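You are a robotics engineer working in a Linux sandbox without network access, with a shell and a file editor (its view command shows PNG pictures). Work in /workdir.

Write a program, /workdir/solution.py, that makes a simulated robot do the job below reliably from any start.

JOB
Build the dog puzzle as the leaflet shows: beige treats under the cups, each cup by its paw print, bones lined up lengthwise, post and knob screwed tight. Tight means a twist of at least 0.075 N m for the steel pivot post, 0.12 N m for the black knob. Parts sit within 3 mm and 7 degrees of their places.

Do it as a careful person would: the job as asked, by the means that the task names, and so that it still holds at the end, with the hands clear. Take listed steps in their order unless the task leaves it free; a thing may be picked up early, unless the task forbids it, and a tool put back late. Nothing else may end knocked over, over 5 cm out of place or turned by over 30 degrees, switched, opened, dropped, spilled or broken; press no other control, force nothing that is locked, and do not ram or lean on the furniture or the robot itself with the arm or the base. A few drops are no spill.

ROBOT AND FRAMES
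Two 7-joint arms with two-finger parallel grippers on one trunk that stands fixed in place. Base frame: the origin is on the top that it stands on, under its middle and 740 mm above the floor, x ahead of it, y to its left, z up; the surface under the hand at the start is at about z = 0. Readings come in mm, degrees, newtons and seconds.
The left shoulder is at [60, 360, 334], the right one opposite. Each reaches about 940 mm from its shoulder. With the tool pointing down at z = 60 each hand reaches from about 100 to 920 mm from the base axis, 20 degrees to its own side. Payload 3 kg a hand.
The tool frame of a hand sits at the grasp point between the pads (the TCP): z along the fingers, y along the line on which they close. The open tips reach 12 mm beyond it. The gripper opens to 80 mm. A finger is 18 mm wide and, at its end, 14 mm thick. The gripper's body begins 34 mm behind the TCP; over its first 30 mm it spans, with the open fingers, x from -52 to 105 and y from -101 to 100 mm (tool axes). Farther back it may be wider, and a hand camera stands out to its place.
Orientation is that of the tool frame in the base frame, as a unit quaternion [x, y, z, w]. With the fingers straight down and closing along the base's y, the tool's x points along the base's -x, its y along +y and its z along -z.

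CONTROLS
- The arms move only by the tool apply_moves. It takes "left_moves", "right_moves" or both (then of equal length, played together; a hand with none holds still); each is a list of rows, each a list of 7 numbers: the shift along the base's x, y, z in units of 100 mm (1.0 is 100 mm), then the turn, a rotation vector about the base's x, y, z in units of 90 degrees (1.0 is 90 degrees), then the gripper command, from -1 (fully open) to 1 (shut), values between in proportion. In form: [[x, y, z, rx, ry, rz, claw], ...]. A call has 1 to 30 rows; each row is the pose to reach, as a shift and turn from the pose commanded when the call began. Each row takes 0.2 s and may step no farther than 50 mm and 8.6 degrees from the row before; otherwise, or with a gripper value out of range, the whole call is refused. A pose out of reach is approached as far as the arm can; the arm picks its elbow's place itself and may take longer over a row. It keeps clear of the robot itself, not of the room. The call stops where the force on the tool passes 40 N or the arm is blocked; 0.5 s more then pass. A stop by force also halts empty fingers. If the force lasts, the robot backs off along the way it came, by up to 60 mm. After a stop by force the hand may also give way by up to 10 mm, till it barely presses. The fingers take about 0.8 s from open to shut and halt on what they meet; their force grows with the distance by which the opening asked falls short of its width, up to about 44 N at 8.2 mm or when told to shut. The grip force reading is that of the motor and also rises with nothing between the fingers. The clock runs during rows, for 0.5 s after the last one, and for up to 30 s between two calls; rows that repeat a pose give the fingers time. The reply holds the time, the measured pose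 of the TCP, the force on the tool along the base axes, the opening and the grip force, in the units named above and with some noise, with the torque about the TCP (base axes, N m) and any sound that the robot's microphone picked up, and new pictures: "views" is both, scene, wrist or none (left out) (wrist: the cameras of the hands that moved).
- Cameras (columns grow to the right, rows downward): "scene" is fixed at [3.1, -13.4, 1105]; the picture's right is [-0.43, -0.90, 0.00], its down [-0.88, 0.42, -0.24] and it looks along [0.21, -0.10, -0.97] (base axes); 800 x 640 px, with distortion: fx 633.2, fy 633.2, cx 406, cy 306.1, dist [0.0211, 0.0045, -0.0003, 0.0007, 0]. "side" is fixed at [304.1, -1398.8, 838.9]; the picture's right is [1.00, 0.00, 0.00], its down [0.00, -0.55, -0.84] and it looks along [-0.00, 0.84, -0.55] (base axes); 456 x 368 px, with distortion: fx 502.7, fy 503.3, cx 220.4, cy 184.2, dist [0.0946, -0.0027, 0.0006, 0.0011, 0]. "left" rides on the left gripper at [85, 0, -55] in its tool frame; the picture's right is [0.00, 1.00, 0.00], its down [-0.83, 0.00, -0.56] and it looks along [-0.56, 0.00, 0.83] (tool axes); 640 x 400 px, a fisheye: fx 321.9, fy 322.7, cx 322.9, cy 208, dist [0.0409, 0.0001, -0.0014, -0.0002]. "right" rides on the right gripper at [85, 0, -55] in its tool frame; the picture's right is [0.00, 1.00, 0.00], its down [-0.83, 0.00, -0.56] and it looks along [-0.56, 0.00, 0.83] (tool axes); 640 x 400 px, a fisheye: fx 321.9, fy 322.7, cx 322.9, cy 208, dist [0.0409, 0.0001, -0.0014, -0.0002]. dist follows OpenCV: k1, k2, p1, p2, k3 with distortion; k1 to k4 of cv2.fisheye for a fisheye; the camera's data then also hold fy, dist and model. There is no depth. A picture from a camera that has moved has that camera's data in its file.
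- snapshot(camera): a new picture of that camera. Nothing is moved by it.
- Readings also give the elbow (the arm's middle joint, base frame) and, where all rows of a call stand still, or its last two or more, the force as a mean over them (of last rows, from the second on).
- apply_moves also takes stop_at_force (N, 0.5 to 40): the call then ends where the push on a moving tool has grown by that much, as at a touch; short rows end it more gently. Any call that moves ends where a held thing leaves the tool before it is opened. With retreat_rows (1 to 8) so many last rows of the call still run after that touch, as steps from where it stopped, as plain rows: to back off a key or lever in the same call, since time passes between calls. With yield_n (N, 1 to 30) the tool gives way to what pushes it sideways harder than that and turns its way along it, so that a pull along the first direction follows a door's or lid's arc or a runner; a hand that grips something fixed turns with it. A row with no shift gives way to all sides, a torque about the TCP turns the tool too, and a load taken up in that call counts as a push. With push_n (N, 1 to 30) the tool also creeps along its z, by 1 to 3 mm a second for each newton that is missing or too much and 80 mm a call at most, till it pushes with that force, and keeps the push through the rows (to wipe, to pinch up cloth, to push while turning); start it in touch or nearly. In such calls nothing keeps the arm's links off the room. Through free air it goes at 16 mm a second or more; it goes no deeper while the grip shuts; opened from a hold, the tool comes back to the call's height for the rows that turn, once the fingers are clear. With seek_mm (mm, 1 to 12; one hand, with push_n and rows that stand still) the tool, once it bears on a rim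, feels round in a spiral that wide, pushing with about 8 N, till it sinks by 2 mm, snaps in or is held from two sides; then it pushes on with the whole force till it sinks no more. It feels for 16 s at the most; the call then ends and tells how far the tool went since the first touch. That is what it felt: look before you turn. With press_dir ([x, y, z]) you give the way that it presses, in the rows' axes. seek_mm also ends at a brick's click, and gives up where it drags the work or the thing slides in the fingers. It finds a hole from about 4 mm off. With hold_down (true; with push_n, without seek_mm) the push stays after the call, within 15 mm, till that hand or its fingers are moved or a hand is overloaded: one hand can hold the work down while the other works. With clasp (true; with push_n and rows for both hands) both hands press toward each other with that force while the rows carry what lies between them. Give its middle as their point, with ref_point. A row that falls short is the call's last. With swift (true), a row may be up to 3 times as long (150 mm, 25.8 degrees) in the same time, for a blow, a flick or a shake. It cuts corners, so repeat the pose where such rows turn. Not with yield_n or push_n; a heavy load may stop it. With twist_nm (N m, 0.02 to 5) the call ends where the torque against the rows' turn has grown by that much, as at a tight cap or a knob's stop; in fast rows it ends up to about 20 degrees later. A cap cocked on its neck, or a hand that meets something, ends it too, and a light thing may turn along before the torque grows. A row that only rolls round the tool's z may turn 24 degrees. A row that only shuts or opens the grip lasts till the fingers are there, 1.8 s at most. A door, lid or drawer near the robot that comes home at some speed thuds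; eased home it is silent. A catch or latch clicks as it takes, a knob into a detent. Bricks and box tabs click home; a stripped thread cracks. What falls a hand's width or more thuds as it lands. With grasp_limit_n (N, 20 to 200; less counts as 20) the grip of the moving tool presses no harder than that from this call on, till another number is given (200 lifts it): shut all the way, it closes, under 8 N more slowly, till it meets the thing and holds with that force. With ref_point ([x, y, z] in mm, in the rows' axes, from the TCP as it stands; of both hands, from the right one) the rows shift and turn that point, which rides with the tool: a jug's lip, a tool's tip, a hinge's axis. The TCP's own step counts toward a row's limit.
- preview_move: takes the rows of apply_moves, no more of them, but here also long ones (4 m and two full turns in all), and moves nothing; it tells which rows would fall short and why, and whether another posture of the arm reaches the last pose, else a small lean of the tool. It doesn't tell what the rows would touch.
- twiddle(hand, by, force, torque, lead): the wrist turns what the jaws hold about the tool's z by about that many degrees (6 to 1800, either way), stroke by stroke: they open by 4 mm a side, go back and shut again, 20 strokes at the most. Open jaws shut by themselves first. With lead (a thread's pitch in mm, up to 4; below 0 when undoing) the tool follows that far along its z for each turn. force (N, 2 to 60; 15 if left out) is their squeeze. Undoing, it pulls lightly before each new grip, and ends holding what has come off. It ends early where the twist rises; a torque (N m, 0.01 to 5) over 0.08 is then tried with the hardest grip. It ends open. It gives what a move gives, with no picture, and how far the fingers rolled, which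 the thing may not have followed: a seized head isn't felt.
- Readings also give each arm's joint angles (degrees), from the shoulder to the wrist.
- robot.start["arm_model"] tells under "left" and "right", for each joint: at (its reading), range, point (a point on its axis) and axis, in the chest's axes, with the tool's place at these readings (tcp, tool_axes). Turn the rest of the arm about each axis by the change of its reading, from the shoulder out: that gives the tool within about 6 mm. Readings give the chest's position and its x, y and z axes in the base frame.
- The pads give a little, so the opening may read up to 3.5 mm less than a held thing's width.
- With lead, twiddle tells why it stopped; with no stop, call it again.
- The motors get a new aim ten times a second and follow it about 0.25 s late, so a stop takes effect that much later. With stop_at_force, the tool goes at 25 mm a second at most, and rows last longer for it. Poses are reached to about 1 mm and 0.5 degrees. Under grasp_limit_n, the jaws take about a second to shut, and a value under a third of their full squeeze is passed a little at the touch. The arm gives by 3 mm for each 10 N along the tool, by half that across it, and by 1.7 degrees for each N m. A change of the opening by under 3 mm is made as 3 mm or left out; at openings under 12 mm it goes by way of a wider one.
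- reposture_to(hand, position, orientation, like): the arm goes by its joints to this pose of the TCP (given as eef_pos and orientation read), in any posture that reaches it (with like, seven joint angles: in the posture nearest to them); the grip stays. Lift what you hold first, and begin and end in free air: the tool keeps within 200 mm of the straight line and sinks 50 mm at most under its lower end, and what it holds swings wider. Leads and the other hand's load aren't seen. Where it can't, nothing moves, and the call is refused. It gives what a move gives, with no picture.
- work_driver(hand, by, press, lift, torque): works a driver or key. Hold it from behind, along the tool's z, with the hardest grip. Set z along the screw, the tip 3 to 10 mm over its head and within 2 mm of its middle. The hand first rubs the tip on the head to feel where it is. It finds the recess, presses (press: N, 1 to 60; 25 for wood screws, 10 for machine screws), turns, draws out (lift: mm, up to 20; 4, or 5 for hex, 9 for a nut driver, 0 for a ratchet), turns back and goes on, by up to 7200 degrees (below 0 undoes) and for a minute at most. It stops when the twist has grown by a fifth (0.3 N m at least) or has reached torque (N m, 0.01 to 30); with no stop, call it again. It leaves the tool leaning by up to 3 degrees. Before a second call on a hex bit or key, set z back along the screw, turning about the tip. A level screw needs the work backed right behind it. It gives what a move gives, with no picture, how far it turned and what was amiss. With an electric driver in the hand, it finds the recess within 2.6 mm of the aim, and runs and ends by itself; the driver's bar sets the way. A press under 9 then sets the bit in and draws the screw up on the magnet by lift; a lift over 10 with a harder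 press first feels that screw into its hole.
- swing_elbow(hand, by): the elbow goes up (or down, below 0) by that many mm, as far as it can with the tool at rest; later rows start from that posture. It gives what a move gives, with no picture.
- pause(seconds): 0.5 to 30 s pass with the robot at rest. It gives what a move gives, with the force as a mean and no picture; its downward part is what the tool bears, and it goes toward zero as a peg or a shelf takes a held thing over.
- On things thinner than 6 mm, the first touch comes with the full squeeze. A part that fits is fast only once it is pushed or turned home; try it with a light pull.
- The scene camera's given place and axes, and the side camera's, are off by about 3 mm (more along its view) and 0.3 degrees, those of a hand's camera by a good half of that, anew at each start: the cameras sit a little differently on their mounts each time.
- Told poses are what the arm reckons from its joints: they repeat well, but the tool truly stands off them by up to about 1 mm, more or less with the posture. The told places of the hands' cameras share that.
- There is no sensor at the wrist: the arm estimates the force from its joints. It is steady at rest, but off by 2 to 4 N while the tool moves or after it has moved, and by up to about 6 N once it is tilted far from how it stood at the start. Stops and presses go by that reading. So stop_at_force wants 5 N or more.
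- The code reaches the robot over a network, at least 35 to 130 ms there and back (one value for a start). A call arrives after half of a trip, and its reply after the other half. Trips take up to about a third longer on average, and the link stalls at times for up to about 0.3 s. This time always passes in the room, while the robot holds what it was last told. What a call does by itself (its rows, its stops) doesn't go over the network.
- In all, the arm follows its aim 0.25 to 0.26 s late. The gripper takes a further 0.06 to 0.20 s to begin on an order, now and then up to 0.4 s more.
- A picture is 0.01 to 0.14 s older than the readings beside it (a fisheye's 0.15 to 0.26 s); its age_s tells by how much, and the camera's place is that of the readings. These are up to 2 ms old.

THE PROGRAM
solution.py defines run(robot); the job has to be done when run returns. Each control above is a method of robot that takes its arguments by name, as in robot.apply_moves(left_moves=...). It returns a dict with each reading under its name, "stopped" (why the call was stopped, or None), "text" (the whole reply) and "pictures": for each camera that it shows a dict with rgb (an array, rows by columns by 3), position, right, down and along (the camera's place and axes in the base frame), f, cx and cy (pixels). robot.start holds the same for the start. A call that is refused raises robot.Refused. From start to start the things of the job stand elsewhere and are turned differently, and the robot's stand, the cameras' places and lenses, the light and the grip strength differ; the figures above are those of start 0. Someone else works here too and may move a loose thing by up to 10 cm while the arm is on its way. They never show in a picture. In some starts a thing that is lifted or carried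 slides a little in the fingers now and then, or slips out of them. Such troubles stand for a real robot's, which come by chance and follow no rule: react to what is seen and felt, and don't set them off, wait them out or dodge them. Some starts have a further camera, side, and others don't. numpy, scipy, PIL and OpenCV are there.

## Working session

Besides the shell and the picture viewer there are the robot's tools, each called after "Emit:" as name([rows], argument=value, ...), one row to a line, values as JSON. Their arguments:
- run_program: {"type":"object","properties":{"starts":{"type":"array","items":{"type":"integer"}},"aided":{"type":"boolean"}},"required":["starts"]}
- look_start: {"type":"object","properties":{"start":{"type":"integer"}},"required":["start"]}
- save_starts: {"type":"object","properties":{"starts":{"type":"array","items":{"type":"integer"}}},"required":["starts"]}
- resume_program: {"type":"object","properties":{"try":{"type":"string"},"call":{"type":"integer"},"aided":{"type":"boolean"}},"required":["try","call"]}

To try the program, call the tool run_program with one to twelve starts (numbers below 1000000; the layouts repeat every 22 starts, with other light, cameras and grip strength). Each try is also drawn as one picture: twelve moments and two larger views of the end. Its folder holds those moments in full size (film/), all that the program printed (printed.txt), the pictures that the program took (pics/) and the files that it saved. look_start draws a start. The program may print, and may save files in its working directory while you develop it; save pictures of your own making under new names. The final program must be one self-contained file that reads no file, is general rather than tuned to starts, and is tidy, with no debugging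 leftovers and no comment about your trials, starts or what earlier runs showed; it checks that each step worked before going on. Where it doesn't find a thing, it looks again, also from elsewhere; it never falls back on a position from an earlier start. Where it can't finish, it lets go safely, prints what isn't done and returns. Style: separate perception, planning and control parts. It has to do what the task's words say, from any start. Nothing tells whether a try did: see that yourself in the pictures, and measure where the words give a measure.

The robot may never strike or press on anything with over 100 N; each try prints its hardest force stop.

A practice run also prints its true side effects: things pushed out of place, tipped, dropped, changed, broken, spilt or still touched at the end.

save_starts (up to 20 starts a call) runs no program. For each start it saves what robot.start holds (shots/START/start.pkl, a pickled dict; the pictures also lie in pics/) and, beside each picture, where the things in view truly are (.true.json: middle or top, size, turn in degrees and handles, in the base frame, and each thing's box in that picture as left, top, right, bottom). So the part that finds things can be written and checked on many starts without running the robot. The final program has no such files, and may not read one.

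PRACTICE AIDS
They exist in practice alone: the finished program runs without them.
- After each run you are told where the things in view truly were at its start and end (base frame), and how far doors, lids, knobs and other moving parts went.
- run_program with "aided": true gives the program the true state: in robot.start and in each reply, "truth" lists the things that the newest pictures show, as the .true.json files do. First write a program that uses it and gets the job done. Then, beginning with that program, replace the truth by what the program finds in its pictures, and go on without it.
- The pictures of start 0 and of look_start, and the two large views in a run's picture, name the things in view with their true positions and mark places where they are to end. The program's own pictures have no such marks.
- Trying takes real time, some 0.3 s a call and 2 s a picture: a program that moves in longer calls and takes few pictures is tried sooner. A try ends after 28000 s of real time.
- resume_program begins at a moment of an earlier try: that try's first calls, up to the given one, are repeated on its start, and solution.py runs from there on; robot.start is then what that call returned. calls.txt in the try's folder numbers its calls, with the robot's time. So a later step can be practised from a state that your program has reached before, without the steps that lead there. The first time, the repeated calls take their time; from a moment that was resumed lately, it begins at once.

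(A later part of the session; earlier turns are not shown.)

```bash
cd /workdir; cat src/a_parts.py; cat dev/harness.py
```

```text
"""Build the dog puzzle of the leaflet with a two-armed robot.

The file has five parts: geometry and the catalogue of parts, perception,
planning, control, and the job itself.  Lengths are in mm, angles in degrees,
and a pose is a 4 x 4 matrix in the robot's base frame.
"""
import contextlib
import copy
import itertools
from dataclasses import dataclass, replace

import cv2
import numpy as np
from scipy.spatial.transform import Rotation

# =============================================================================
# Geometry and the catalogue of parts
# =============================================================================

UP = np.array([0.0, 0.0, 1.0])


def frame(place=(0, 0, 0), turn=(0, 0, 0)):
    """The pose with this origin and this rotation vector."""
    pose = np.eye(4)
    pose[:3, :3] = Rotation.from_rotvec(np.asarray(turn, float), degrees=True).as_matrix()
    pose[:3, 3] = place
    return pose


def upright(place, yaw=0.0):
    return frame(place, (0, 0, yaw))


def shifted(pose, by):
    """The pose moved along the base's axes."""
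    return frame(by) @ pose


def carry(pose, points):
    """Points given in the axes of a pose, in the axes that the pose is given in."""
    return np.asarray(points, float) @ pose[:3, :3].T + pose[:3, 3]


def raised(pose, by):
    return shifted(pose, by * UP)


def inverse(pose):
    return np.linalg.inv(pose)


def origin(pose):
    return pose[..., :3, 3]


def yaw_of(pose):
    return np.degrees(np.arctan2(pose[1, 0], pose[0, 0]))


def motion(pose, other):
    """The shift and the rotation vector, in the base's axes, that lead from one pose to the other."""
    return origin(other) - origin(pose), Rotation.from_matrix(other[:3, :3] @ pose[:3, :3].T).as_rotvec(degrees=True)


def between(pose, other, share):
    shift, turn = motion(pose, other)
    return frame(origin(pose) + share * shift, share * turn) @ frame(-origin(pose)) @ pose


def stepped(start, poses, step, turn):
    """The way from the start through the poses, in steps of at most this many mm and degrees."""
    way = []
    for pose in poses:
        shift, twist = motion(start, pose)
        count = int(np.ceil(max(length(shift) / step, length(twist) / turn, 0.1)))
        way += [between(start, pose, (k + 1) / count) for k in range(count)]
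        start = pose
    return way


def wrapped(angle, period=360.0):
    return (angle + period / 2) % period - period / 2


def length(vectors):
    return np.linalg.norm(vectors, axis=-1)


def unit(vectors):
    return vectors / (length(vectors)[..., None] + 1e-12)


def apart(pose, other):
    """The level distance between two poses."""
    return length(origin(pose)[..., :2] - origin(other)[..., :2])


def lattice(*axes):
    """All combinations of the values on these axes, one to a row."""
    return np.stack(np.meshgrid(*axes, indexing="ij"), -1).reshape(-1, len(axes)).astype(float)


def oval(middle, half_x, half_y, count):
    angle = np.linspace(0, 2 * np.pi, count, endpoint=False)
    return np.add(middle, np.stack([half_x * np.cos(angle), half_y * np.sin(angle)], 1))


def circle(radius, count=32, middle=(0, 0)):
    return oval(middle, radius, radius, count)


def evened(loop, spacing):
    """A closed outline, evenly sampled."""
    loop = np.vstack([loop, loop[:1]])
    run = np.r_[0, np.cumsum(length(np.diff(loop, axis=0)))]
    at = np.linspace(0, run[-1], int(run[-1] / spacing), endpoint=False)
    return np.stack([np.interp(at, run, loop[:, 0]), np.interp(at, run, loop[:, 1])], 1)


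def mirrored(quarter):
    """The closed outline of which this is the quarter from +x round to +y."""
    half = np.vstack([quarter, np.multiply(quarter, (-1, 1))[::-1]])
    return np.vstack([half, -half])


def lifted(loop, z):
    return np.c_[loop, np.full(len(loop), float(z))]


def traced(loop, z):
    """The points of a level loop, with its direction at each of them."""
    return np.c_[lifted(loop, z), lifted(unit(np.roll(loop, -1, 0) - np.roll(loop, 1, 0)), 0)]


def placed_lines(pose, lines):
    return np.c_[carry(pose, lines[:, :3]), lines[:, 3:] @ pose[:3, :3].T]


class Shape:
    """A solid that stands on its origin.  It knows its outline from above and its visible edges."""

    def __init__(self, outline, height, holes, period):
        self.outline, self.height, self.period = outline, height, period
        self.radius = length(outline).max()
        self.box = np.array([(*outline.min(0), 0), (*outline.max(0), height)])
        step = max(3.0, self.radius / 9)
        axis = np.arange(-np.ceil(self.radius / step), np.ceil(self.radius / step) + 1) * step
        cells = lattice(axis, axis)
        depth = self.depth(cells)
        for middle, radius in holes:
            depth = np.minimum(depth, length(cells - middle) - radius)
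        outward = traced(outline, 0)[:, [4, 3]] * (1, -1)
        self.face = cells[depth > 1]
        self.halo = np.vstack([outline + gap * outward for gap in (4, 7)])[::1 + len(outline) // 50]

    def depth(self, points):
        """How far inside the outline these points lie; below 0 outside."""
        loop = self.outline.astype(np.float32)
        return np.array([cv2.pointPolygonTest(loop, (float(x), float(y)), True) for x, y in points[:, :2]])


class Turned(Shape):
    """A solid of revolution: (radius, z) from its foot up, the bore in its top and the socket in its foot."""

    def __init__(self, profile, bore=0.0, socket=0.0):
        self.profile = np.array(profile, float)
        radii, heights = self.profile.T
        super().__init__(circle(radii.max()), heights[-1], [((0, 0), bore)] if bore else [], 0)
        self.bore, self.socket, self.level = bore, socket, heights[radii == radii.max()].mean()
        self.rims = np.vstack([traced(circle(r, 40), z) for r, z in self.profile]
                              + [traced(circle(r, 24), z) for r, z in ((bore, self.height), (socket, 0)) if r])
        levels = np.union1d(heights, np.arange(0, self.height, 8.0))
        self.skin = np.vstack([lifted(circle(self.radius_at(z), 16), z) for z in levels])
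        self.rings = np.array([lifted(circle(r, 24), z) for r, z in self.profile])

    def radius_at(self, z):
        return np.interp(z, self.profile[:, 1], self.profile[:, 0], left=0, right=0)

    def edges(self, eye):
        """Points and directions of the rims and flanks that show from this place."""
        lines = [self.rims]
        bearing, distance = np.arctan2(eye[1], eye[0]), length(eye[:2]) + 1e-6
        for (r0, z0), (r1, z1) in zip(self.profile[:-1], self.profile[1:]):
            graze = (r0 + (r1 - r0) / (z1 - z0) * (eye[2] - z0)) / distance
            if abs(graze) < 1:
                count = max(2, int((z1 - z0) / 3))
                share = (np.arange(count)[:, None] + 0.5) / count
                for angle in (bearing - np.arccos(graze), bearing + np.arccos(graze)):
                    low, high = (np.array([r * np.cos(angle), r * np.sin(angle), z]) for r, z in ((r0, z0), (r1, z1)))
                    lines.append(np.c_[low + share * (high - low), np.tile(unit(high - low), (count, 1))])
        lines = np.vstack(lines)
        sight = lines[:, None, :3] + unit(eye - lines[:, :3])[:, None] * np.arange(0.5, 50, 0.8)[:, None]
        return lines[~(length(sight[..., :2]) < self.radius_at(sight[..., 2]) - 0.15).any(1)]


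class Toppled(Shape):
    """A solid of revolution that has tipped over toward -x, and how far up its axis the fingers take it."""

    def __init__(self, solid, tilt, held_at):
        tipped = frame(turn=(0, -tilt, 0))
        low, high = (extreme(carry(tipped, solid.skin), 0) for extreme in (np.min, np.max))
        self.solid, self.tilt, self.held_at = solid, tilt, held_at
        self.inner = shifted(tipped, (-(low[0] + high[0]) / 2, 0, -low[2]))
        self.skin, self.rings = carry(self.inner, solid.skin), carry(self.inner, solid.rings)
        self.level, self.handle, self.bore = (high[2] - low[2]) / 2, carry(self.inner, held_at * UP)[0], solid.socket
        outline = evened(cv2.convexHull(np.float32(self.skin[:, :2]))[:, 0], 3.0)
        super().__init__(outline, high[2] - low[2], [], 360 if tilt < 180 else 0)

    def edges(self, eye):
        return placed_lines(self.inner, self.solid.edges(carry(inverse(self.inner), eye)))


class Slab(Shape):
    """A flat part: a quarter of its outline, its thickness, and the holes and prints on its top."""

    def __init__(self, quarter, height, holes=(), prints=(), period=180):
        super().__init__(evened(mirrored(quarter), max(3.0, np.max(quarter) / 24)), height, holes, period)
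        self.level = height
        self.foot = traced(self.outline, 0)
        self.rings = np.array([lifted(self.outline, z) for z in (0, height)])
        loops = [self.outline, *(circle(radius, 32, middle) for middle, radius in holes), *prints]
        self.top = np.vstack([traced(loop, height) for loop in loops])
        cells = lattice(*(np.arange(-size // 10, size // 10 + 1) * 10 for size in self.outline.max(0)))
        self.skin = np.vstack([lifted(self.outline[::2], z) for z in (0, height / 2)]
                              + [lifted(self.outline, height), lifted(cells[self.depth(cells) > 3], height)])

    def edges(self, eye):
        outward = self.foot[:, [4, 3]] * (1, -1)
        facing = (unit(eye - self.foot[:, :3])[:, :2] * outward).sum(1) > 0.2
        return np.vstack([self.top, self.foot[facing][::3]])


@dataclass(frozen=True)
class Tint:
    """The ranges of a surface's hue, saturation and brightness; the last is counted from the table's."""
    hue: tuple                  # None for a shade of grey
    saturation: tuple
    light: tuple = (-3, 3)
    pale: bool = False          # whether sunlight bleaches it to white


@dataclass(frozen=True, eq=False)
class Kind:
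    """A sort of part: its looks, how many there are, and how it is held."""
    name: str
    shape: Shape
    tint: Tint
    count: int = 1
    grip_width: float = 0.0     # between the pads
    tip_height: float = 0.0     # of the finger tips over the part's foot
    brittle: bool = False       # whether a full grip breaks it
    standing: "Kind" = None     # what a toppled part is when it has been stood up

    def toppled(self, tilt, held_at):
        return replace(self, shape=Toppled(self.shape, tilt, held_at), tip_height=2.0, standing=self)


BOARD_TOP = 30.0
WELLS = lattice((-122, 122), (-42, 42))
PAWS = lattice((-78, 78), (-58, 58))
PAW_PAD = np.array([0, -5.2])
PAW_TOES = ((-10.2, 2.2), (-3.8, 7.5), (3.8, 7.5), (10.2, 2.2))
PAW_PRINTS = ([oval(paw + PAW_PAD, 6.9, 5.7, 16) for paw in PAWS]
              + [oval(paw + toe, 2.6, 3.6, 8) for paw in PAWS for toe in PAW_TOES])
POCKETS = np.array([(-51.0, 0.0), (51.0, 0.0)])

BOARD_QUARTER = [(162, 0), *(circle(14, 24, (148, 68))[:7]), (0, 82)]
BOARD_HOLES = [((0, 0), 4.0), *((well, 25.5) for well in WELLS)]
BONE_QUARTER = [(72.5, 0), (75, 12), (75.5, 19), (74, 23), (70, 26), (62, 28.5), (52, 29), (20, 17), (0, 17)]
BONE_BORE = ((0, 0), 6.5)
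LOBE, LOBE_WIDTH = 57.0, 55.0       # where a bone is widest
WALL_WIDTHS = {0: 11.0, 42: 19.0, -42: 19.0, 90: 16.0, -90: 16.0}       # of a pocket's wall, by the bearing from its middle
WALL_INSIDE, WALL_TIP_HEIGHT = 13.2, 9.0

BARE_BOARD = Slab(BOARD_QUARTER, BOARD_TOP, BOARD_HOLES)
PRINTED_BOARD = Slab(BOARD_QUARTER, BOARD_TOP, BOARD_HOLES, PAW_PRINTS)
TREAT = Turned([(10.9, 0), (12.4, 1.7), (12.4, 12.3), (10.2, 14.5)])
CUP = Turned([(25, 0), (25, 15.8), (22, 24.2), (11, 31.7), (11, 48), (8, 51.3)])
TREAT_BONE = Slab(BONE_QUARTER, 20, [BONE_BORE, *((pocket, 16.0) for pocket in POCKETS)])

WOOD = Tint((57, 77), (0.15, 0.8), (-0.7, 3), True)
BOARD = Kind("board", BARE_BOARD, WOOD)
BLOCK = Kind("post's block", Slab([(25, 0), (25, 25), (0, 25)], 34.5, period=90), WOOD)
POST = Kind("post", Turned([(4, 0), (4, 11.9), (6, 13.6), (6, 98.2), (4, 99.8), (4, 108.3)]), WOOD, 1, 12, 67)
BEIGE = Kind("beige treat", TREAT, Tint((62, 83), (0.25, 0.9), (-0.45, 3), True), 4, 25, 4, brittle=True)
BROWN = Kind("brown treat", TREAT, Tint((34, 57), (0.25, 0.75), (-1.9, 0.4)), 4, 25, 4, brittle=True)
CUPS = (Kind("red cup", CUP, Tint((23, 41), (0.64, 2.5)), 1, 22, 33),
        Kind("yellow cup", CUP, Tint((73, 90), (0.64, 2.5)), 1, 22, 33),
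        Kind("green cup", CUP, Tint((120, 160), (0.28, 1.5)), 1, 22, 33),
        Kind("blue cup", CUP, Tint((232, 256), (0.52, 2.0)), 1, 22, 33))
SPACER = Kind("spacer", Turned([(16, 0), (16, 14)], 6.3, 6.3), Tint(None, (-1, 0.18), (-0.6, 3), True), 1, 32, 3)
COLLAR = Kind("collar", Turned([(12, 0), (12, 14)], 6.3, 6.3), Tint((62, 92), (0.33, 1.6), (-2.2, 2)), 1, 24, 3)
KNOB = Kind("knob", Turned([(16.6, 0), (16.6, 21.3), (11.7, 29)], 0, 4.5), Tint(None, (-1, 0.2), (-2.5, 0.1)), 1, 33, 4)
ORANGE = Kind("orange bone", TREAT_BONE, Tint((50, 78), (0.5, 1.6), (-0.7, 3), True), 1, 34, 5)
TEAL = Kind("teal bone", TREAT_BONE, Tint((195, 220), (0.2, 1.5), (-0.7, 3)), 1, 34, 8)
WHITE = Kind("white bone", Slab(BONE_QUARTER, 14, [BONE_BORE]), Tint(None, (-1, 0.25), (0.3, 3), True), 1, 34, 3)
LOOSE_KINDS = (ORANGE, TEAL, WHITE, BLOCK, *CUPS, BEIGE, BROWN, SPACER, COLLAR, KNOB)
TOPPLED = {**{cup: [cup.toppled(115, 41)] for cup in CUPS},
           **{kind: [kind.toppled(90, 7)] for kind in (BEIGE, BROWN, SPACER, COLLAR)},
           KNOB: [KNOB.toppled(tilt, 12) for tilt in (90, 127, 180)]}

POST_IN_BLOCK = 6.2     # the height of its lower end
POST_TOP = 126.5        # when it is screwed in
THREAD_PITCH = 1.25


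@dataclass(eq=False)
class Part:
    """One part, where it was last seen, and how convincingly."""
    kind: Kind
    pose: np.ndarray
    score: float = 1.0

    @property
    def skin(self):
        return carry(self.pose, self.kind.shape.skin)




# ---------------- dev harness (not part of the final program) ----------------
import pickle as _pickle, time as _time, traceback as _tb
_LOG = []; _REC = []; _STATE = {'n': 0, 't': 0}
def tilt_of(pose): return np.degrees(np.arccos(np.clip(pose[2, 2], -1, 1)))
def _fmt(v):
    if isinstance(v, (np.ndarray, list, tuple)):
        try: return '[' + ' '.join(f'{float(x):.1f}' for x in np.ravel(v)) + ']'
        except Exception: return str(v)
    if isinstance(v, (float, np.floating)): return f'{v:.2f}'
    return str(v)
def note(*a):
    _LOG.append(f"#{_STATE['n']} t{_STATE['t']:.0f} " + ' '.join(_fmt(v) for v in a))
class _Rec:
    def __init__(s, r): s._r = r; s.start = r.start; s.Refused = r.Refused; _REC.append(('start', None, s._slim(r.start)))
    def _slim(s, rep):
        d = dict(rep); d['pictures'] = {c: {k: v for k, v in p.items() if k != 'rgb'} for c, p in (rep.get('pictures') or {}).items()}
        return d
    def __getattr__(s, name):
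        f = getattr(s._r, name)
        def g(**kw):
            _STATE['n'] += 1
            try: rep = f(**kw)
            except s.Refused as e:
                _REC.append((name, kw, str(e))); note('REFUSED', name, str(e)[:200]); raise
            _STATE['t'] = rep.get('time_s', _STATE['t']); _REC.append((name, kw, s._slim(rep)))
            if name == 'preview_move' and 'every row' not in rep['text']: note('   pv:', rep['text'][:230])
            if name == 'apply_moves' and rep.get('stopped') and 'stop_at_force' not in kw: note('   stopped:', rep['stopped'])
            if 'left the tool' in str(rep.get('stopped')):
                side = kw.get('hand') or ('left' if 'left_moves' in kw else 'right')
                note('SLIP', name, side, rep[side + '_eef_pos'], 'from', [r for _, _, r in _REC[:-1] if isinstance(r, dict) and 'time_s' in r and side + '_eef_pos' in r][-1][side + '_eef_pos'], 'w', rep[side + '_gripper_width'])
            for t in rep.get('truth') or []:
                key = (t['name'], tuple(np.round(np.array(t['centre']) / 10)))
                if t.get('tilt', 0) > 12 and key not in _TILTED and t['centre'][2] < 70: _TILTED.add(key); note('TILTED', t['name'], t['centre'], t['tilt'], t['yaw'])
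            return rep
        return g
_TILTED = set()
_KINDS = [*LOOSE_KINDS, POST, BOARD, *(k for ks in TOPPLED.values() for k in ks)]
_CHECK = []
def _plain(v):
    if isinstance(v, Part): return ('PART', {k: _plain(x) for k, x in vars(v).items()})
    if isinstance(v, Kind): return ('KIND', _KINDS.index(v))
    if isinstance(v, set): return ('SET', [_plain(x) for x in v])
    if isinstance(v, list): return [_plain(x) for x in v]
    return v.copy() if isinstance(v, np.ndarray) else v
def _rich(v):
    if isinstance(v, tuple) and len(v) == 2 and isinstance(v[0], str):
        if v[0] == 'SET': return {_rich(x) for x in v[1]}
        if v[0] == 'KIND' and isinstance(v[1], str): return next(k for k in _KINDS if k.name == v[1])
        return _KINDS[v[1]] if v[0] == 'KIND' else Part(**{k: _rich(x) for k, x in v[1].items()})
    return [_rich(x) for x in v] if isinstance(v, list) else v
def _restore(b, c):
    b.world = World(np.eye(4), np.array([(-FAR, -900), (770, c['world'].get('left_edge', 0))]), None); vars(b.world).update({k: _rich(v) for k, v in c['world'].items()}); b.cups = _rich(c['cups']); b.planner = Planner(b.world, b.arms)
    for a, d in zip(b.arms, c['arms']):
        vars(a).update(d)
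        if length(motion(a.aim, a.pose)[0]) > 20: a.aim = a.pose
_fit = Builder.fit; _STATE['step'] = 0; _STATE['from'] = 0; _STATE['to'] = 99
def _fit_saved(self, seat):
    k = _STATE['step']; _STATE['step'] += 1
    if not _STATE['from'] <= k <= _STATE['to']: return
    _CHECK.append(dict(step=k, call=_STATE['n'], world={a: _plain(v) for a, v in vars(self.world).items()}, cups=_plain(list(self.cups)),
                       arms=[{a: getattr(arm, a) for a in ('aim', 'opening', 'mount', 'cast')} for arm in self.arms], start=_STATE['start']))
    note('STEP', k, seat.kind.name)
    try: return _fit(self, seat)
    except Setback as e:
        if seat.kind.shape not in (TREAT, CUP) or self.load: raise
        note('FAILED', e)
Builder.fit = _fit_saved
def _run(robot):
    _STATE['start'] = _REC[0][2]
    if RESUME:
        c = [c for c in _pickle.load(open(f'/workdir/runs/{RESUME[0]}/check.pkl', 'rb')) if c['step'] == RESUME[1]][0]
        now = robot.start; robot.start = _STATE['start'] = c['start']; _STATE['from'] = RESUME[1]; _STATE['to'] = (RESUME + (99,))[2]
        _REC[0] = ('start', None, dict(c['start'], pictures=_REC[0][2]['pictures'])); _REC.extend([('skipped', None, {})] * c['call']); _STATE['n'] = c['call']
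        def survey(self, attempt):
            self.body.readings = now; _restore(self, c)
            for a in self.arms: note('calib', a.side, a.mount)
        Builder.survey = survey
    _run0(robot)
_run0 = run
def run(robot):
    t0 = _time.time(); c0 = _time.process_time()
    import builtins
    def _print(*a): note('PRINT', *a); builtins.print(*a)
    globals()['print'] = _print
    try: _run(_Rec(robot))
    except Exception:
        note('CRASH', _tb.format_exc()); builtins.print('CRASH', _tb.format_exc()[-400:])
    note('END real', _time.time() - t0, 'cpu', _time.process_time() - c0)
    open('log.txt', 'w').write('\n'.join(_LOG) + '\n'); _pickle.dump(_REC, open('rec.pkl', 'wb')); _pickle.dump(_CHECK, open('check.pkl', 'wb'))
```

```bash
cd /workdir; cat src/c_kin.py src/e_control.py; ls runs/082_start1063 runs/082_start1063/film
```

```text
# =============================================================================
# Planning
# =============================================================================


def tool_poses(places, yaws, pitches):
    """Tool poses, in bulk.  At pitch 0 the fingers point down; above 0 the hand leans to its camera's side."""
    places = np.atleast_2d(places)
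    angles = np.stack(np.broadcast_arrays(yaws, 180 - np.asarray(pitches), places[:, 0])[:2], 1)
    poses = np.tile(np.eye(4), (len(angles), 1, 1))
    poses[:, :3, :3] = Rotation.from_euler("ZY", angles, degrees=True).as_matrix()
    poses[:, :3, 3] = places
    return poses


def tool_pose(place, yaw=0.0, pitch=0.0):
    return tool_poses(place, yaw, pitch)[0]


def heading(tools):
    return np.degrees(np.arctan2(-tools[..., 0, 1], tools[..., 1, 1]))


def pitch_of(tool):
    return np.degrees(np.arctan2(-tool[2, 0], -tool[2, 2]))


def tip_drop(pitch):
    """How far the finger tips reach below the TCP."""
    return 12 * np.cos(np.radians(pitch)) + 9 * abs(np.sin(np.radians(pitch)))


def body_drop(pitch):
    """How far the box on the hand's back, or its camera, reaches below the TCP."""
    return max(x * np.sin(np.radians(pitch)) + z * np.cos(np.radians(pitch)) for x, z in ((-52, -49), (105, -43)))


def hand_boxes(opening):
    """The hand as boxes in tool axes, each (low, high); y counts to both sides.  The first two are the fingers."""
    half = opening / 2
    return np.array([[(-10, half, -10), (10, half + 14, 12)],
                     [(-11, half, -38), (11, half + 27, -10)],
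                     [(-23, -70, -105), (23, 70, -37)],         # the body
                     [(-19, -102, -105), (19, 102, -37)],
                     [(-52, -21, -110), (-20, 21, -49)],        # the box on its back
                     [(65, -22, -90), (105, 22, -43)],          # the camera
                     [(20, -12, -110), (70, 12, -80)],          # its bracket
                     [(-48, -48, -200), (48, 48, -105)]], float)


def corners(box):
    return lattice(*box.T)


def box_gaps(points, boxes):
    """How far points in tool axes lie outside each of these boxes of the hand; below 0 inside."""
    boxes, points = boxes.astype(np.float32), points.astype(np.float32)
    points[:, 1] = abs(points[:, 1])
    beyond = abs(points[:, None] - boxes.mean(1)) - (boxes[:, 1] - boxes[:, 0]) / 2
    return length(np.maximum(beyond, 0)) + np.minimum(beyond.max(-1), 0)


def stand_balls(shoulders):
    """The camera pole, which leans back, and the arms' bases as balls: their middles and radii."""
    pole = [(-0.2 * max(z - 60, 0), 0, z, 52 if z < 50 else 26) for z in range(10, 900, 30)]
    bracket = [(x, 0, 90, 24) for x in (-45, 20, 45)]
    bases = [(x, y, z, 72 if z < 150 else 60) for x, y, _ in shoulders for z in range(30, 280, 40)]
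    balls = np.array(pole + bracket + bases, float)
    return balls[:, :3], balls[:, 3]


OVERHANG = 102.0        # the radius of an arm's base above its foot
BASE_PLATE = np.array([(x, side * y, z) for side in (1, -1) for x, y, z in (
    (45, 60, 15), (10, 99, 0), (10, 99, 15), (-130, 82, 0), (-130, 82, 15), (-155, 45, 0), (-130, 45, 110), (0, 50, 140))])
POLE_BRACKET = lattice(np.linspace(-70, 71, 9), np.linspace(-26, 26, 4), (75, 90, 105))


def robot_stand(shoulders):
    """Points round the robot's fixed parts, with the margin that the robot itself keeps from its arms' bases."""
    solids = [lifted(circle(52), z) for z in (0, 22, 45)]
    solids += [lifted(circle(28, 16, (-0.2 * (z - 60), 0)), z) for z in range(60, 500, 20)]
    solids.append(POLE_BRACKET)
    for x, y, _ in shoulders:
        solids += [lifted(circle(np.interp(z, (25, 40, 145, 170), (94, OVERHANG, OVERHANG, 80)), 72, (x, y)), z) for z in range(0, 280, 10)]
        solids.append(lattice(np.arange(-154, -20, 14.5), (-104, 104), (0, 20, 40, 60)) + (x, y, 0))
    return np.vstack(solids)


ELBOW_UP = (0, 10, 0, 120, 0, 50, 0)
CRAMPED = np.array([(0, 31, 35, 120, -17, 50, 0), (0, 52, 70, 120, -35, 50, 0),         # the elbow swung aside
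                    (0, 75, 67, 162, -90, 110, 0),                                      # and folded
                    (0, 25, 20, 158, 140, -10, 0), (0, 25, -20, 158, 140, -10, 0)])     # the wrist turned over
BRANCHES = np.vstack([ELBOW_UP, CRAMPED, CRAMPED * (1, 1, -1, 1, -1, 1, 1)])


class Kinematics:
    """One arm's joints, from the robot's own model.  All methods take many postures at once."""

    UPPER_ARM, LOWER_ARM = slice(0, 8), slice(8, 22)     # among the balls

    def __init__(self, start, side):
        model = start["arm_model"][side]
        chest = frame(start["chest position"])
        chest[:3, :3] = np.array(start["chest axes"]).T
        self.at = np.array(model["at"], float)
        self.low, self.high = np.array(model["range"], float).T
        self.points = carry(chest, model["point"])
        self.axes = unit(np.array(model["axis"]) @ chest[:3, :3].T)
        self.tool = frame(start[side + "_eef_pos"], Rotation.from_quat(start[side + "_orientation"]).as_rotvec(degrees=True))
        self.shoulder = self.points[0]
        self.cross = np.cross(np.eye(3)[None], self.axes[:, None])

    def chain(self, joints):
        """The tool's poses, and the points and axes of the joints."""
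        angles = np.radians(joints - self.at)[..., None, None]
        turns = np.eye(3) + np.sin(angles) * self.cross + (1 - np.cos(angles)) * (self.cross @ self.cross)
        turn, shift = np.tile(np.eye(3), (len(joints), 1, 1)), np.zeros((len(joints), 3))
        points, axes = np.zeros((2, len(joints), 7, 3))
        for k in range(7):
            points[:, k], axes[:, k] = turn @ self.points[k] + shift, turn @ self.axes[k]
            turn = turn @ turns[:, k]
            shift = points[:, k] - turn @ self.points[k]
        links = np.tile(np.eye(4), (len(joints), 1, 1))
        links[:, :3, :3], links[:, :3, 3] = turn, shift
        return links @ self.tool, points, axes

    def errors(self, joints, goals):
        """What the tool lacks of its goals (in m and rad), and how the joints act on that."""
        tools, points, axes = self.chain(joints)
        turn = Rotation.from_matrix(goals[:, :3, :3] @ tools[:, :3, :3].transpose(0, 2, 1)).as_rotvec()
        slopes = np.concatenate([np.cross(axes, origin(tools)[:, None] - points) / 1000, axes], 2)
        return np.c_[(origin(goals) - origin(tools)) / 1000, turn], slopes.transpose(0, 2, 1)

    def solve(self, goals, like=ELBOW_UP):
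        """The postures that reach these poses with the elbow and the wrist lying as in the given ones."""
        def bearing(points):
            return np.degrees(np.arctan2(*(points - self.shoulder)[:, 1::-1].T))

        joints = np.zeros((len(goals), 7)) + like
        wrists = origin(goals) - 200 * goals[:, :3, 2]
        joints[:, 0] = wrapped(bearing(wrists) - bearing(self.chain(joints)[1][:, 6])) * self.axes[0, 2]
        tools, _, axes = self.chain(joints)
        joints[:, 6] += wrapped(heading(goals) - heading(tools)) * np.sign(axes[:, 6, 2])
        joints = self.follow(joints, goals, 16, held=[2])
        middle = (self.low[6] + self.high[6]) / 2
        joints[:, 6] = middle + wrapped(joints[:, 6] - middle)
        return joints

    def follow(self, joints, goals, rounds=8, held=()):
        """The postures that reach the goals from these with the least motion, as the robot's rows do."""
        for _ in range(rounds):
            error, slopes = self.errors(joints, goals)
            slopes[:, :, held] = 0
            back = slopes.transpose(0, 2, 1)
            step = np.degrees(back @ np.linalg.solve(slopes @ back + 1e-5 * np.eye(6), error[..., None]))[..., 0]
            joints = joints + step / np.maximum(abs(step).max(1, keepdims=True) / 25, 1)
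        return joints

    def leeway(self, joints, goals):
        """Degrees to the nearest joint limit or singular posture; -inf where the posture misses its goal."""
        low = np.maximum(self.low, [-180, -180, -180, 34, -180, -180, -360])      # the elbow is straight at 27
        high = self.high - abs(joints[..., 2:3]) / 12 * np.eye(7)[3]              # swung aside, it folds less far
        room = np.minimum(np.minimum(joints - low, high - joints).min(-1), length(joints[..., [1, 5]]) / 1.5)
        return np.where(length(self.errors(joints, goals)[0]) < 2e-3, room, -np.inf)

    def balls(self, joints):
        """The middles of balls that enclose the arm and its hand, for each posture, and the balls' radii."""
        tools, points, axes = self.chain(np.atleast_2d(joints))
        shoulder, upper, elbow, wrist, flange = (points[:, k] for k in (0, 2, 3, 4, 6))
        across, along, tcp = tools[:, :3, 1], tools[:, :3, 2], origin(tools)
        bulge = -np.sign(self.shoulder[1]) * axes[:, 5]
        forearm = wrist - 380 * axes[:, 4] * np.sign(((wrist - elbow) * axes[:, 4]).sum(1, keepdims=True))
        links = [(shoulder - 75 * axes[:, 1], shoulder + 75 * axes[:, 1], 3, 59),
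                 (shoulder + (upper - shoulder) / 4, upper, 5, 62),
                 (elbow - 56 * axes[:, 3], elbow + 56 * axes[:, 3], 3, 60),
                 (forearm, wrist, 6, 62),
                 (0.6 * wrist + 0.4 * forearm + 60 * bulge, wrist + 80 * bulge, 3, 50),
                 (flange - 140 * along, flange - 20 * along, 3, 56),
                 (tcp - 70 * along - 68 * across, tcp - 70 * along + 68 * across, 4, 40),
                 (tcp - 64 * along + 85 * tools[:, :3, 0], tcp - 20 * along, 2, 36)]
        middles = np.concatenate([np.linspace(a, b, count, axis=1) for a, b, count, _ in links], 1)
        return middles, np.concatenate([[radius] * count for _, _, count, radius in links])
# =============================================================================
# Control
# =============================================================================


class Setback(Exception):
    """A step didn't work; it may be tried again."""


class Declined(Setback):
    """The robot refused a call; nothing has moved."""


class Dropped(Setback):
    """The part left the fingers."""


class Displaced(Setback):
    """The puzzle isn't where it was."""


class Unreachable(Setback):
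    """No way is found to take a part."""


def slipped(stopped):
    return "left the tool" in (stopped or "")


class Body:
    """The robot as a whole: its last readings, its two arms, and the calls that move them."""

    def __init__(self, robot):
        self.robot, self.readings = robot, robot.start
        self.arms = [Arm(self, side) for side in ("left", "right")]

    def call(self, control, **arguments):
        try:
            self.readings = getattr(self.robot, control)(**arguments)
        except self.robot.Refused as refusal:
            raise Declined(f"{control} was refused: {refusal}") from refusal
        return self.readings

    def play(self, ways, look=False, **guards):
        """Run the arms through these poses, a row to each.  Returns why that was stopped, or None."""
        count = max(map(len, ways.values()))
        ways = {arm: way + way[-1:] * (count - len(way) + 2 * look) for arm, way in ways.items()}
        while True:
            size = min(arm.rows_in_reach(way) for arm, way in ways.items())
            final = size == len(next(iter(ways.values())))
            moves = {arm.side + "_moves": arm.rows(way[:size]) for arm, way in ways.items()}
            stopped = self.call("apply_moves", **moves, **guards, views="wrist" if look and final else "none")["stopped"]
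            short = [arm for arm, way in ways.items() if not arm.arrived(way[size - 1], stopped or "push_n" in guards)]
            if slipped(stopped):
                raise Dropped("the part slipped out of the fingers")
            if short and not stopped and "push_n" not in guards:
                stopped = "the arm fell short"
            if stopped or final:
                return stopped
            ways = {arm: way[size:] for arm, way in ways.items()}

    def view(self, picture, mount=NO_MOUNT_ERROR, cast=None, riding=None):
        """A picture as a view, with the robot itself ruled out."""
        view = View(picture, mount, cast)
        view.cover_balls(*stand_balls([arm.kinematics.shoulder for arm in self.arms]))
        view.cover(POLE_BRACKET)
        for arm in self.arms:
            view.cover(BASE_PLATE + arm.kinematics.shoulder * (1, 1, 0))
            (middles,), radii = arm.kinematics.balls(arm.joints)
            links = Kinematics.UPPER_ARM if arm is riding else slice(None)
            view.cover_balls(middles[links], radii[links])
            boxes = hand_boxes(arm.width)
            slices = [np.array([(-23, y, -50), (23, y + 34, -36)]) for y in np.arange(-102, 102, 34)]
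            boxes = [*boxes[:2], *(boxes[:2] * (1, -1, 1)), *(slices if arm is riding else boxes[2:])]
            for box in boxes:
                view.cover(carry(arm.pose, corners(box)))
        return view


class Arm:
    """One arm with its hand and its camera."""

    def __init__(self, body, side):
        self.body, self.side = body, side
        self.kinematics = Kinematics(body.readings, side)
        self.parked_posture = self.kinematics.solve(PARKED[side][None])[0]
        self.aim = self.pose
        self.opening = FULL_OPENING
        self.mount, self.cast = NO_MOUNT_ERROR, None

    def reading(self, name):
        return self.body.readings[f"{self.side}_{name}"]

    @property
    def pose(self):
        return frame(self.reading("eef_pos"), Rotation.from_quat(self.reading("orientation")).as_rotvec(degrees=True))

    @property
    def joints(self):
        return np.array(self.reading("joint angles"), float)

    @property
    def width(self):
        return self.reading("gripper_width")

    @property
    def parked(self):
        return length(origin(self.aim) - origin(PARKED[self.side])) < 30

    def rows(self, way):
        claw = 1 - 2 * self.opening / FULL_OPENING
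        return [np.r_[shift / 100, turn / 90, claw].tolist() for shift, turn in (motion(self.aim, pose) for pose in way)]

    def rows_in_reach(self, way):
        """How many of these poses fit into one call."""
        turns = [length(motion(self.aim, pose)[1]) for pose in way[:30]]
        return next((k for k, turn in enumerate(turns) if turn > 165), len(turns))

    def arrived(self, aim, interrupted):
        """Keep track of the commanded pose, which the rows count from, and tell whether the tool got there."""
        there = max(map(length, motion(aim, self.pose))) < 4
        self.aim = between(aim, self.pose, 0.4) if there and not interrupted else self.pose
        return there

    def way(self, poses, step=45.0):
        """The rows for a path, which rests for one row at each sharp corner."""
        way, before = [], self.aim
        for pose, after in zip(poses, [*poses[1:], poses[-1]]):
            way += stepped(before, [pose], step, 8.0)
            come, go = origin(pose) - origin(before), origin(after) - origin(pose)
            if min(length(come), length(go)) > 3 and unit(come) @ unit(go) < 0.5:
                way.append(pose)
            before = pose
        return way

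    def go(self, *poses, step=45.0, look=False):
        """Move through free air; with look, return the view from there."""
        stopped = self.body.play({self: self.way(poses, step)}, look)
        if stopped:
            raise Setback(f"the {self.side} arm was stopped: {stopped}")
        return self.last_view() if look else None

    def feel(self, *poses, step=2.5, force=6.0, look=False):
        """Move slowly and stop at a touch.  Returns whether the tool was held up."""
        return bool(self.body.play({self: self.way(poses, step)}, look, stop_at_force=force))

    def seek(self, reach, force):
        """Press down and feel round for a hole.  Returns whether one was found."""
        return bool(self.body.play({self: [self.aim] * 3}, push_n=force, seek_mm=reach, press_dir=[0, 0, -1]))

    def set_fingers(self, opening, **guards):
        """Open or shut the fingers.  A jolt halts them on their way, so they are told once more after one."""
        self.opening = opening
        for _ in range(2):
            if not self.body.play({self: [self.aim] * 2}, **guards):
                return

    def grasp(self, width, gently):
        """Shut the fingers on a thing of this width.  Gently, they stop a little under that width and press with about 9 N."""
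        self.set_fingers(width - 3.5 if gently else 0, grasp_limit_n=20 if gently else 200)

    def holds(self, least, most=FULL_OPENING):
        """Whether the fingers press on something of a width in this range."""
        return least < self.width < most and self.reading("finger_force") > 2

    def last_view(self):
        view = self.body.view(self.body.readings["pictures"][self.side], self.mount, self.cast, self)
        self.cast = view.cast = view.find_cast() if self.cast is None else self.cast
        return view

    def look(self):
        self.body.play({self: [self.aim]}, look=True)
        return self.last_view()

    def leeway_at(self, pose):
        """The room left to the joints if the tool went straight to this pose."""
        return self.kinematics.leeway(self.kinematics.follow(self.joints[None], pose[None]), pose[None])[0]

    def can_reach(self, *poses):
        """Whether the robot's own preview finds the way through these poses in reach."""
        return "fall short" not in self.body.robot.preview_move(**{self.side + "_moves": self.rows(poses)})["text"]

    def swing(self, route, goal):
        """Move by the joints through these postures; the last one stands for the goal."""
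        legs = [leg for start, end in zip([self.joints, *route], route) for leg in gentle_legs(self.kinematics, start, end)]
        for posture, pose in zip(legs, [*self.kinematics.chain(np.array(legs))[0][:-1], goal]):
            try:
                stopped = self.body.call("reposture_to", hand=self.side, position=origin(pose).tolist(), like=posture.tolist(),
                                         orientation=Rotation.from_matrix(pose[:3, :3]).as_quat().tolist())["stopped"]
            except Declined:
                self.steer(posture, pose)
                continue
            if not self.arrived(pose, stopped) or stopped:
                raise (Dropped if slipped(stopped) else Setback)(f"the {self.side} arm was stopped: {stopped}")

    def steer(self, posture, goal):
        """Lead the tool by rows along the track of a move of the joints, if the elbow will then go the same way."""
        track = [*self.kinematics.chain(np.linspace(self.joints, posture, 7)[1:-1])[0], goal]
        joints = self.joints[None]
        for tool in track:
            joints = self.kinematics.follow(joints, tool[None])
        note("steer", posture - self.joints, joints[0] - posture)
        if abs(joints - posture).max() > 12 or not self.can_reach(*track):
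            raise Declined(f"the {self.side} arm can't take that posture")
        self.go(*track, step=25)
        note("steered", self.joints - posture)

    def twiddle(self, by, torque):
        """Screw what is between the fingers downward.  Returns whether it came tight, and how far the fingers turned."""
        reply = self.body.call("twiddle", hand=self.side, by=by, force=20, torque=torque, lead=THREAD_PITCH)
        self.aim, self.opening = self.pose, self.width
        return "rose to the torque" in (reply["stopped"] or "") + reply["text"], reply["fingers rolled"]


runs/082_start1063:
calls.txt
check.pkl
film
film.png
log.txt
pics
printed.txt
rec.pkl
solution.py

runs/082_start1063/film:
00_0s.png
01_33s.png
02_94s.png
03_139s.png
04_201s.png
05_285s.png
06_442s.png
07_609s.png
08_777s.png
09_910s.png
10_1121s.png
11_1317s.png
```

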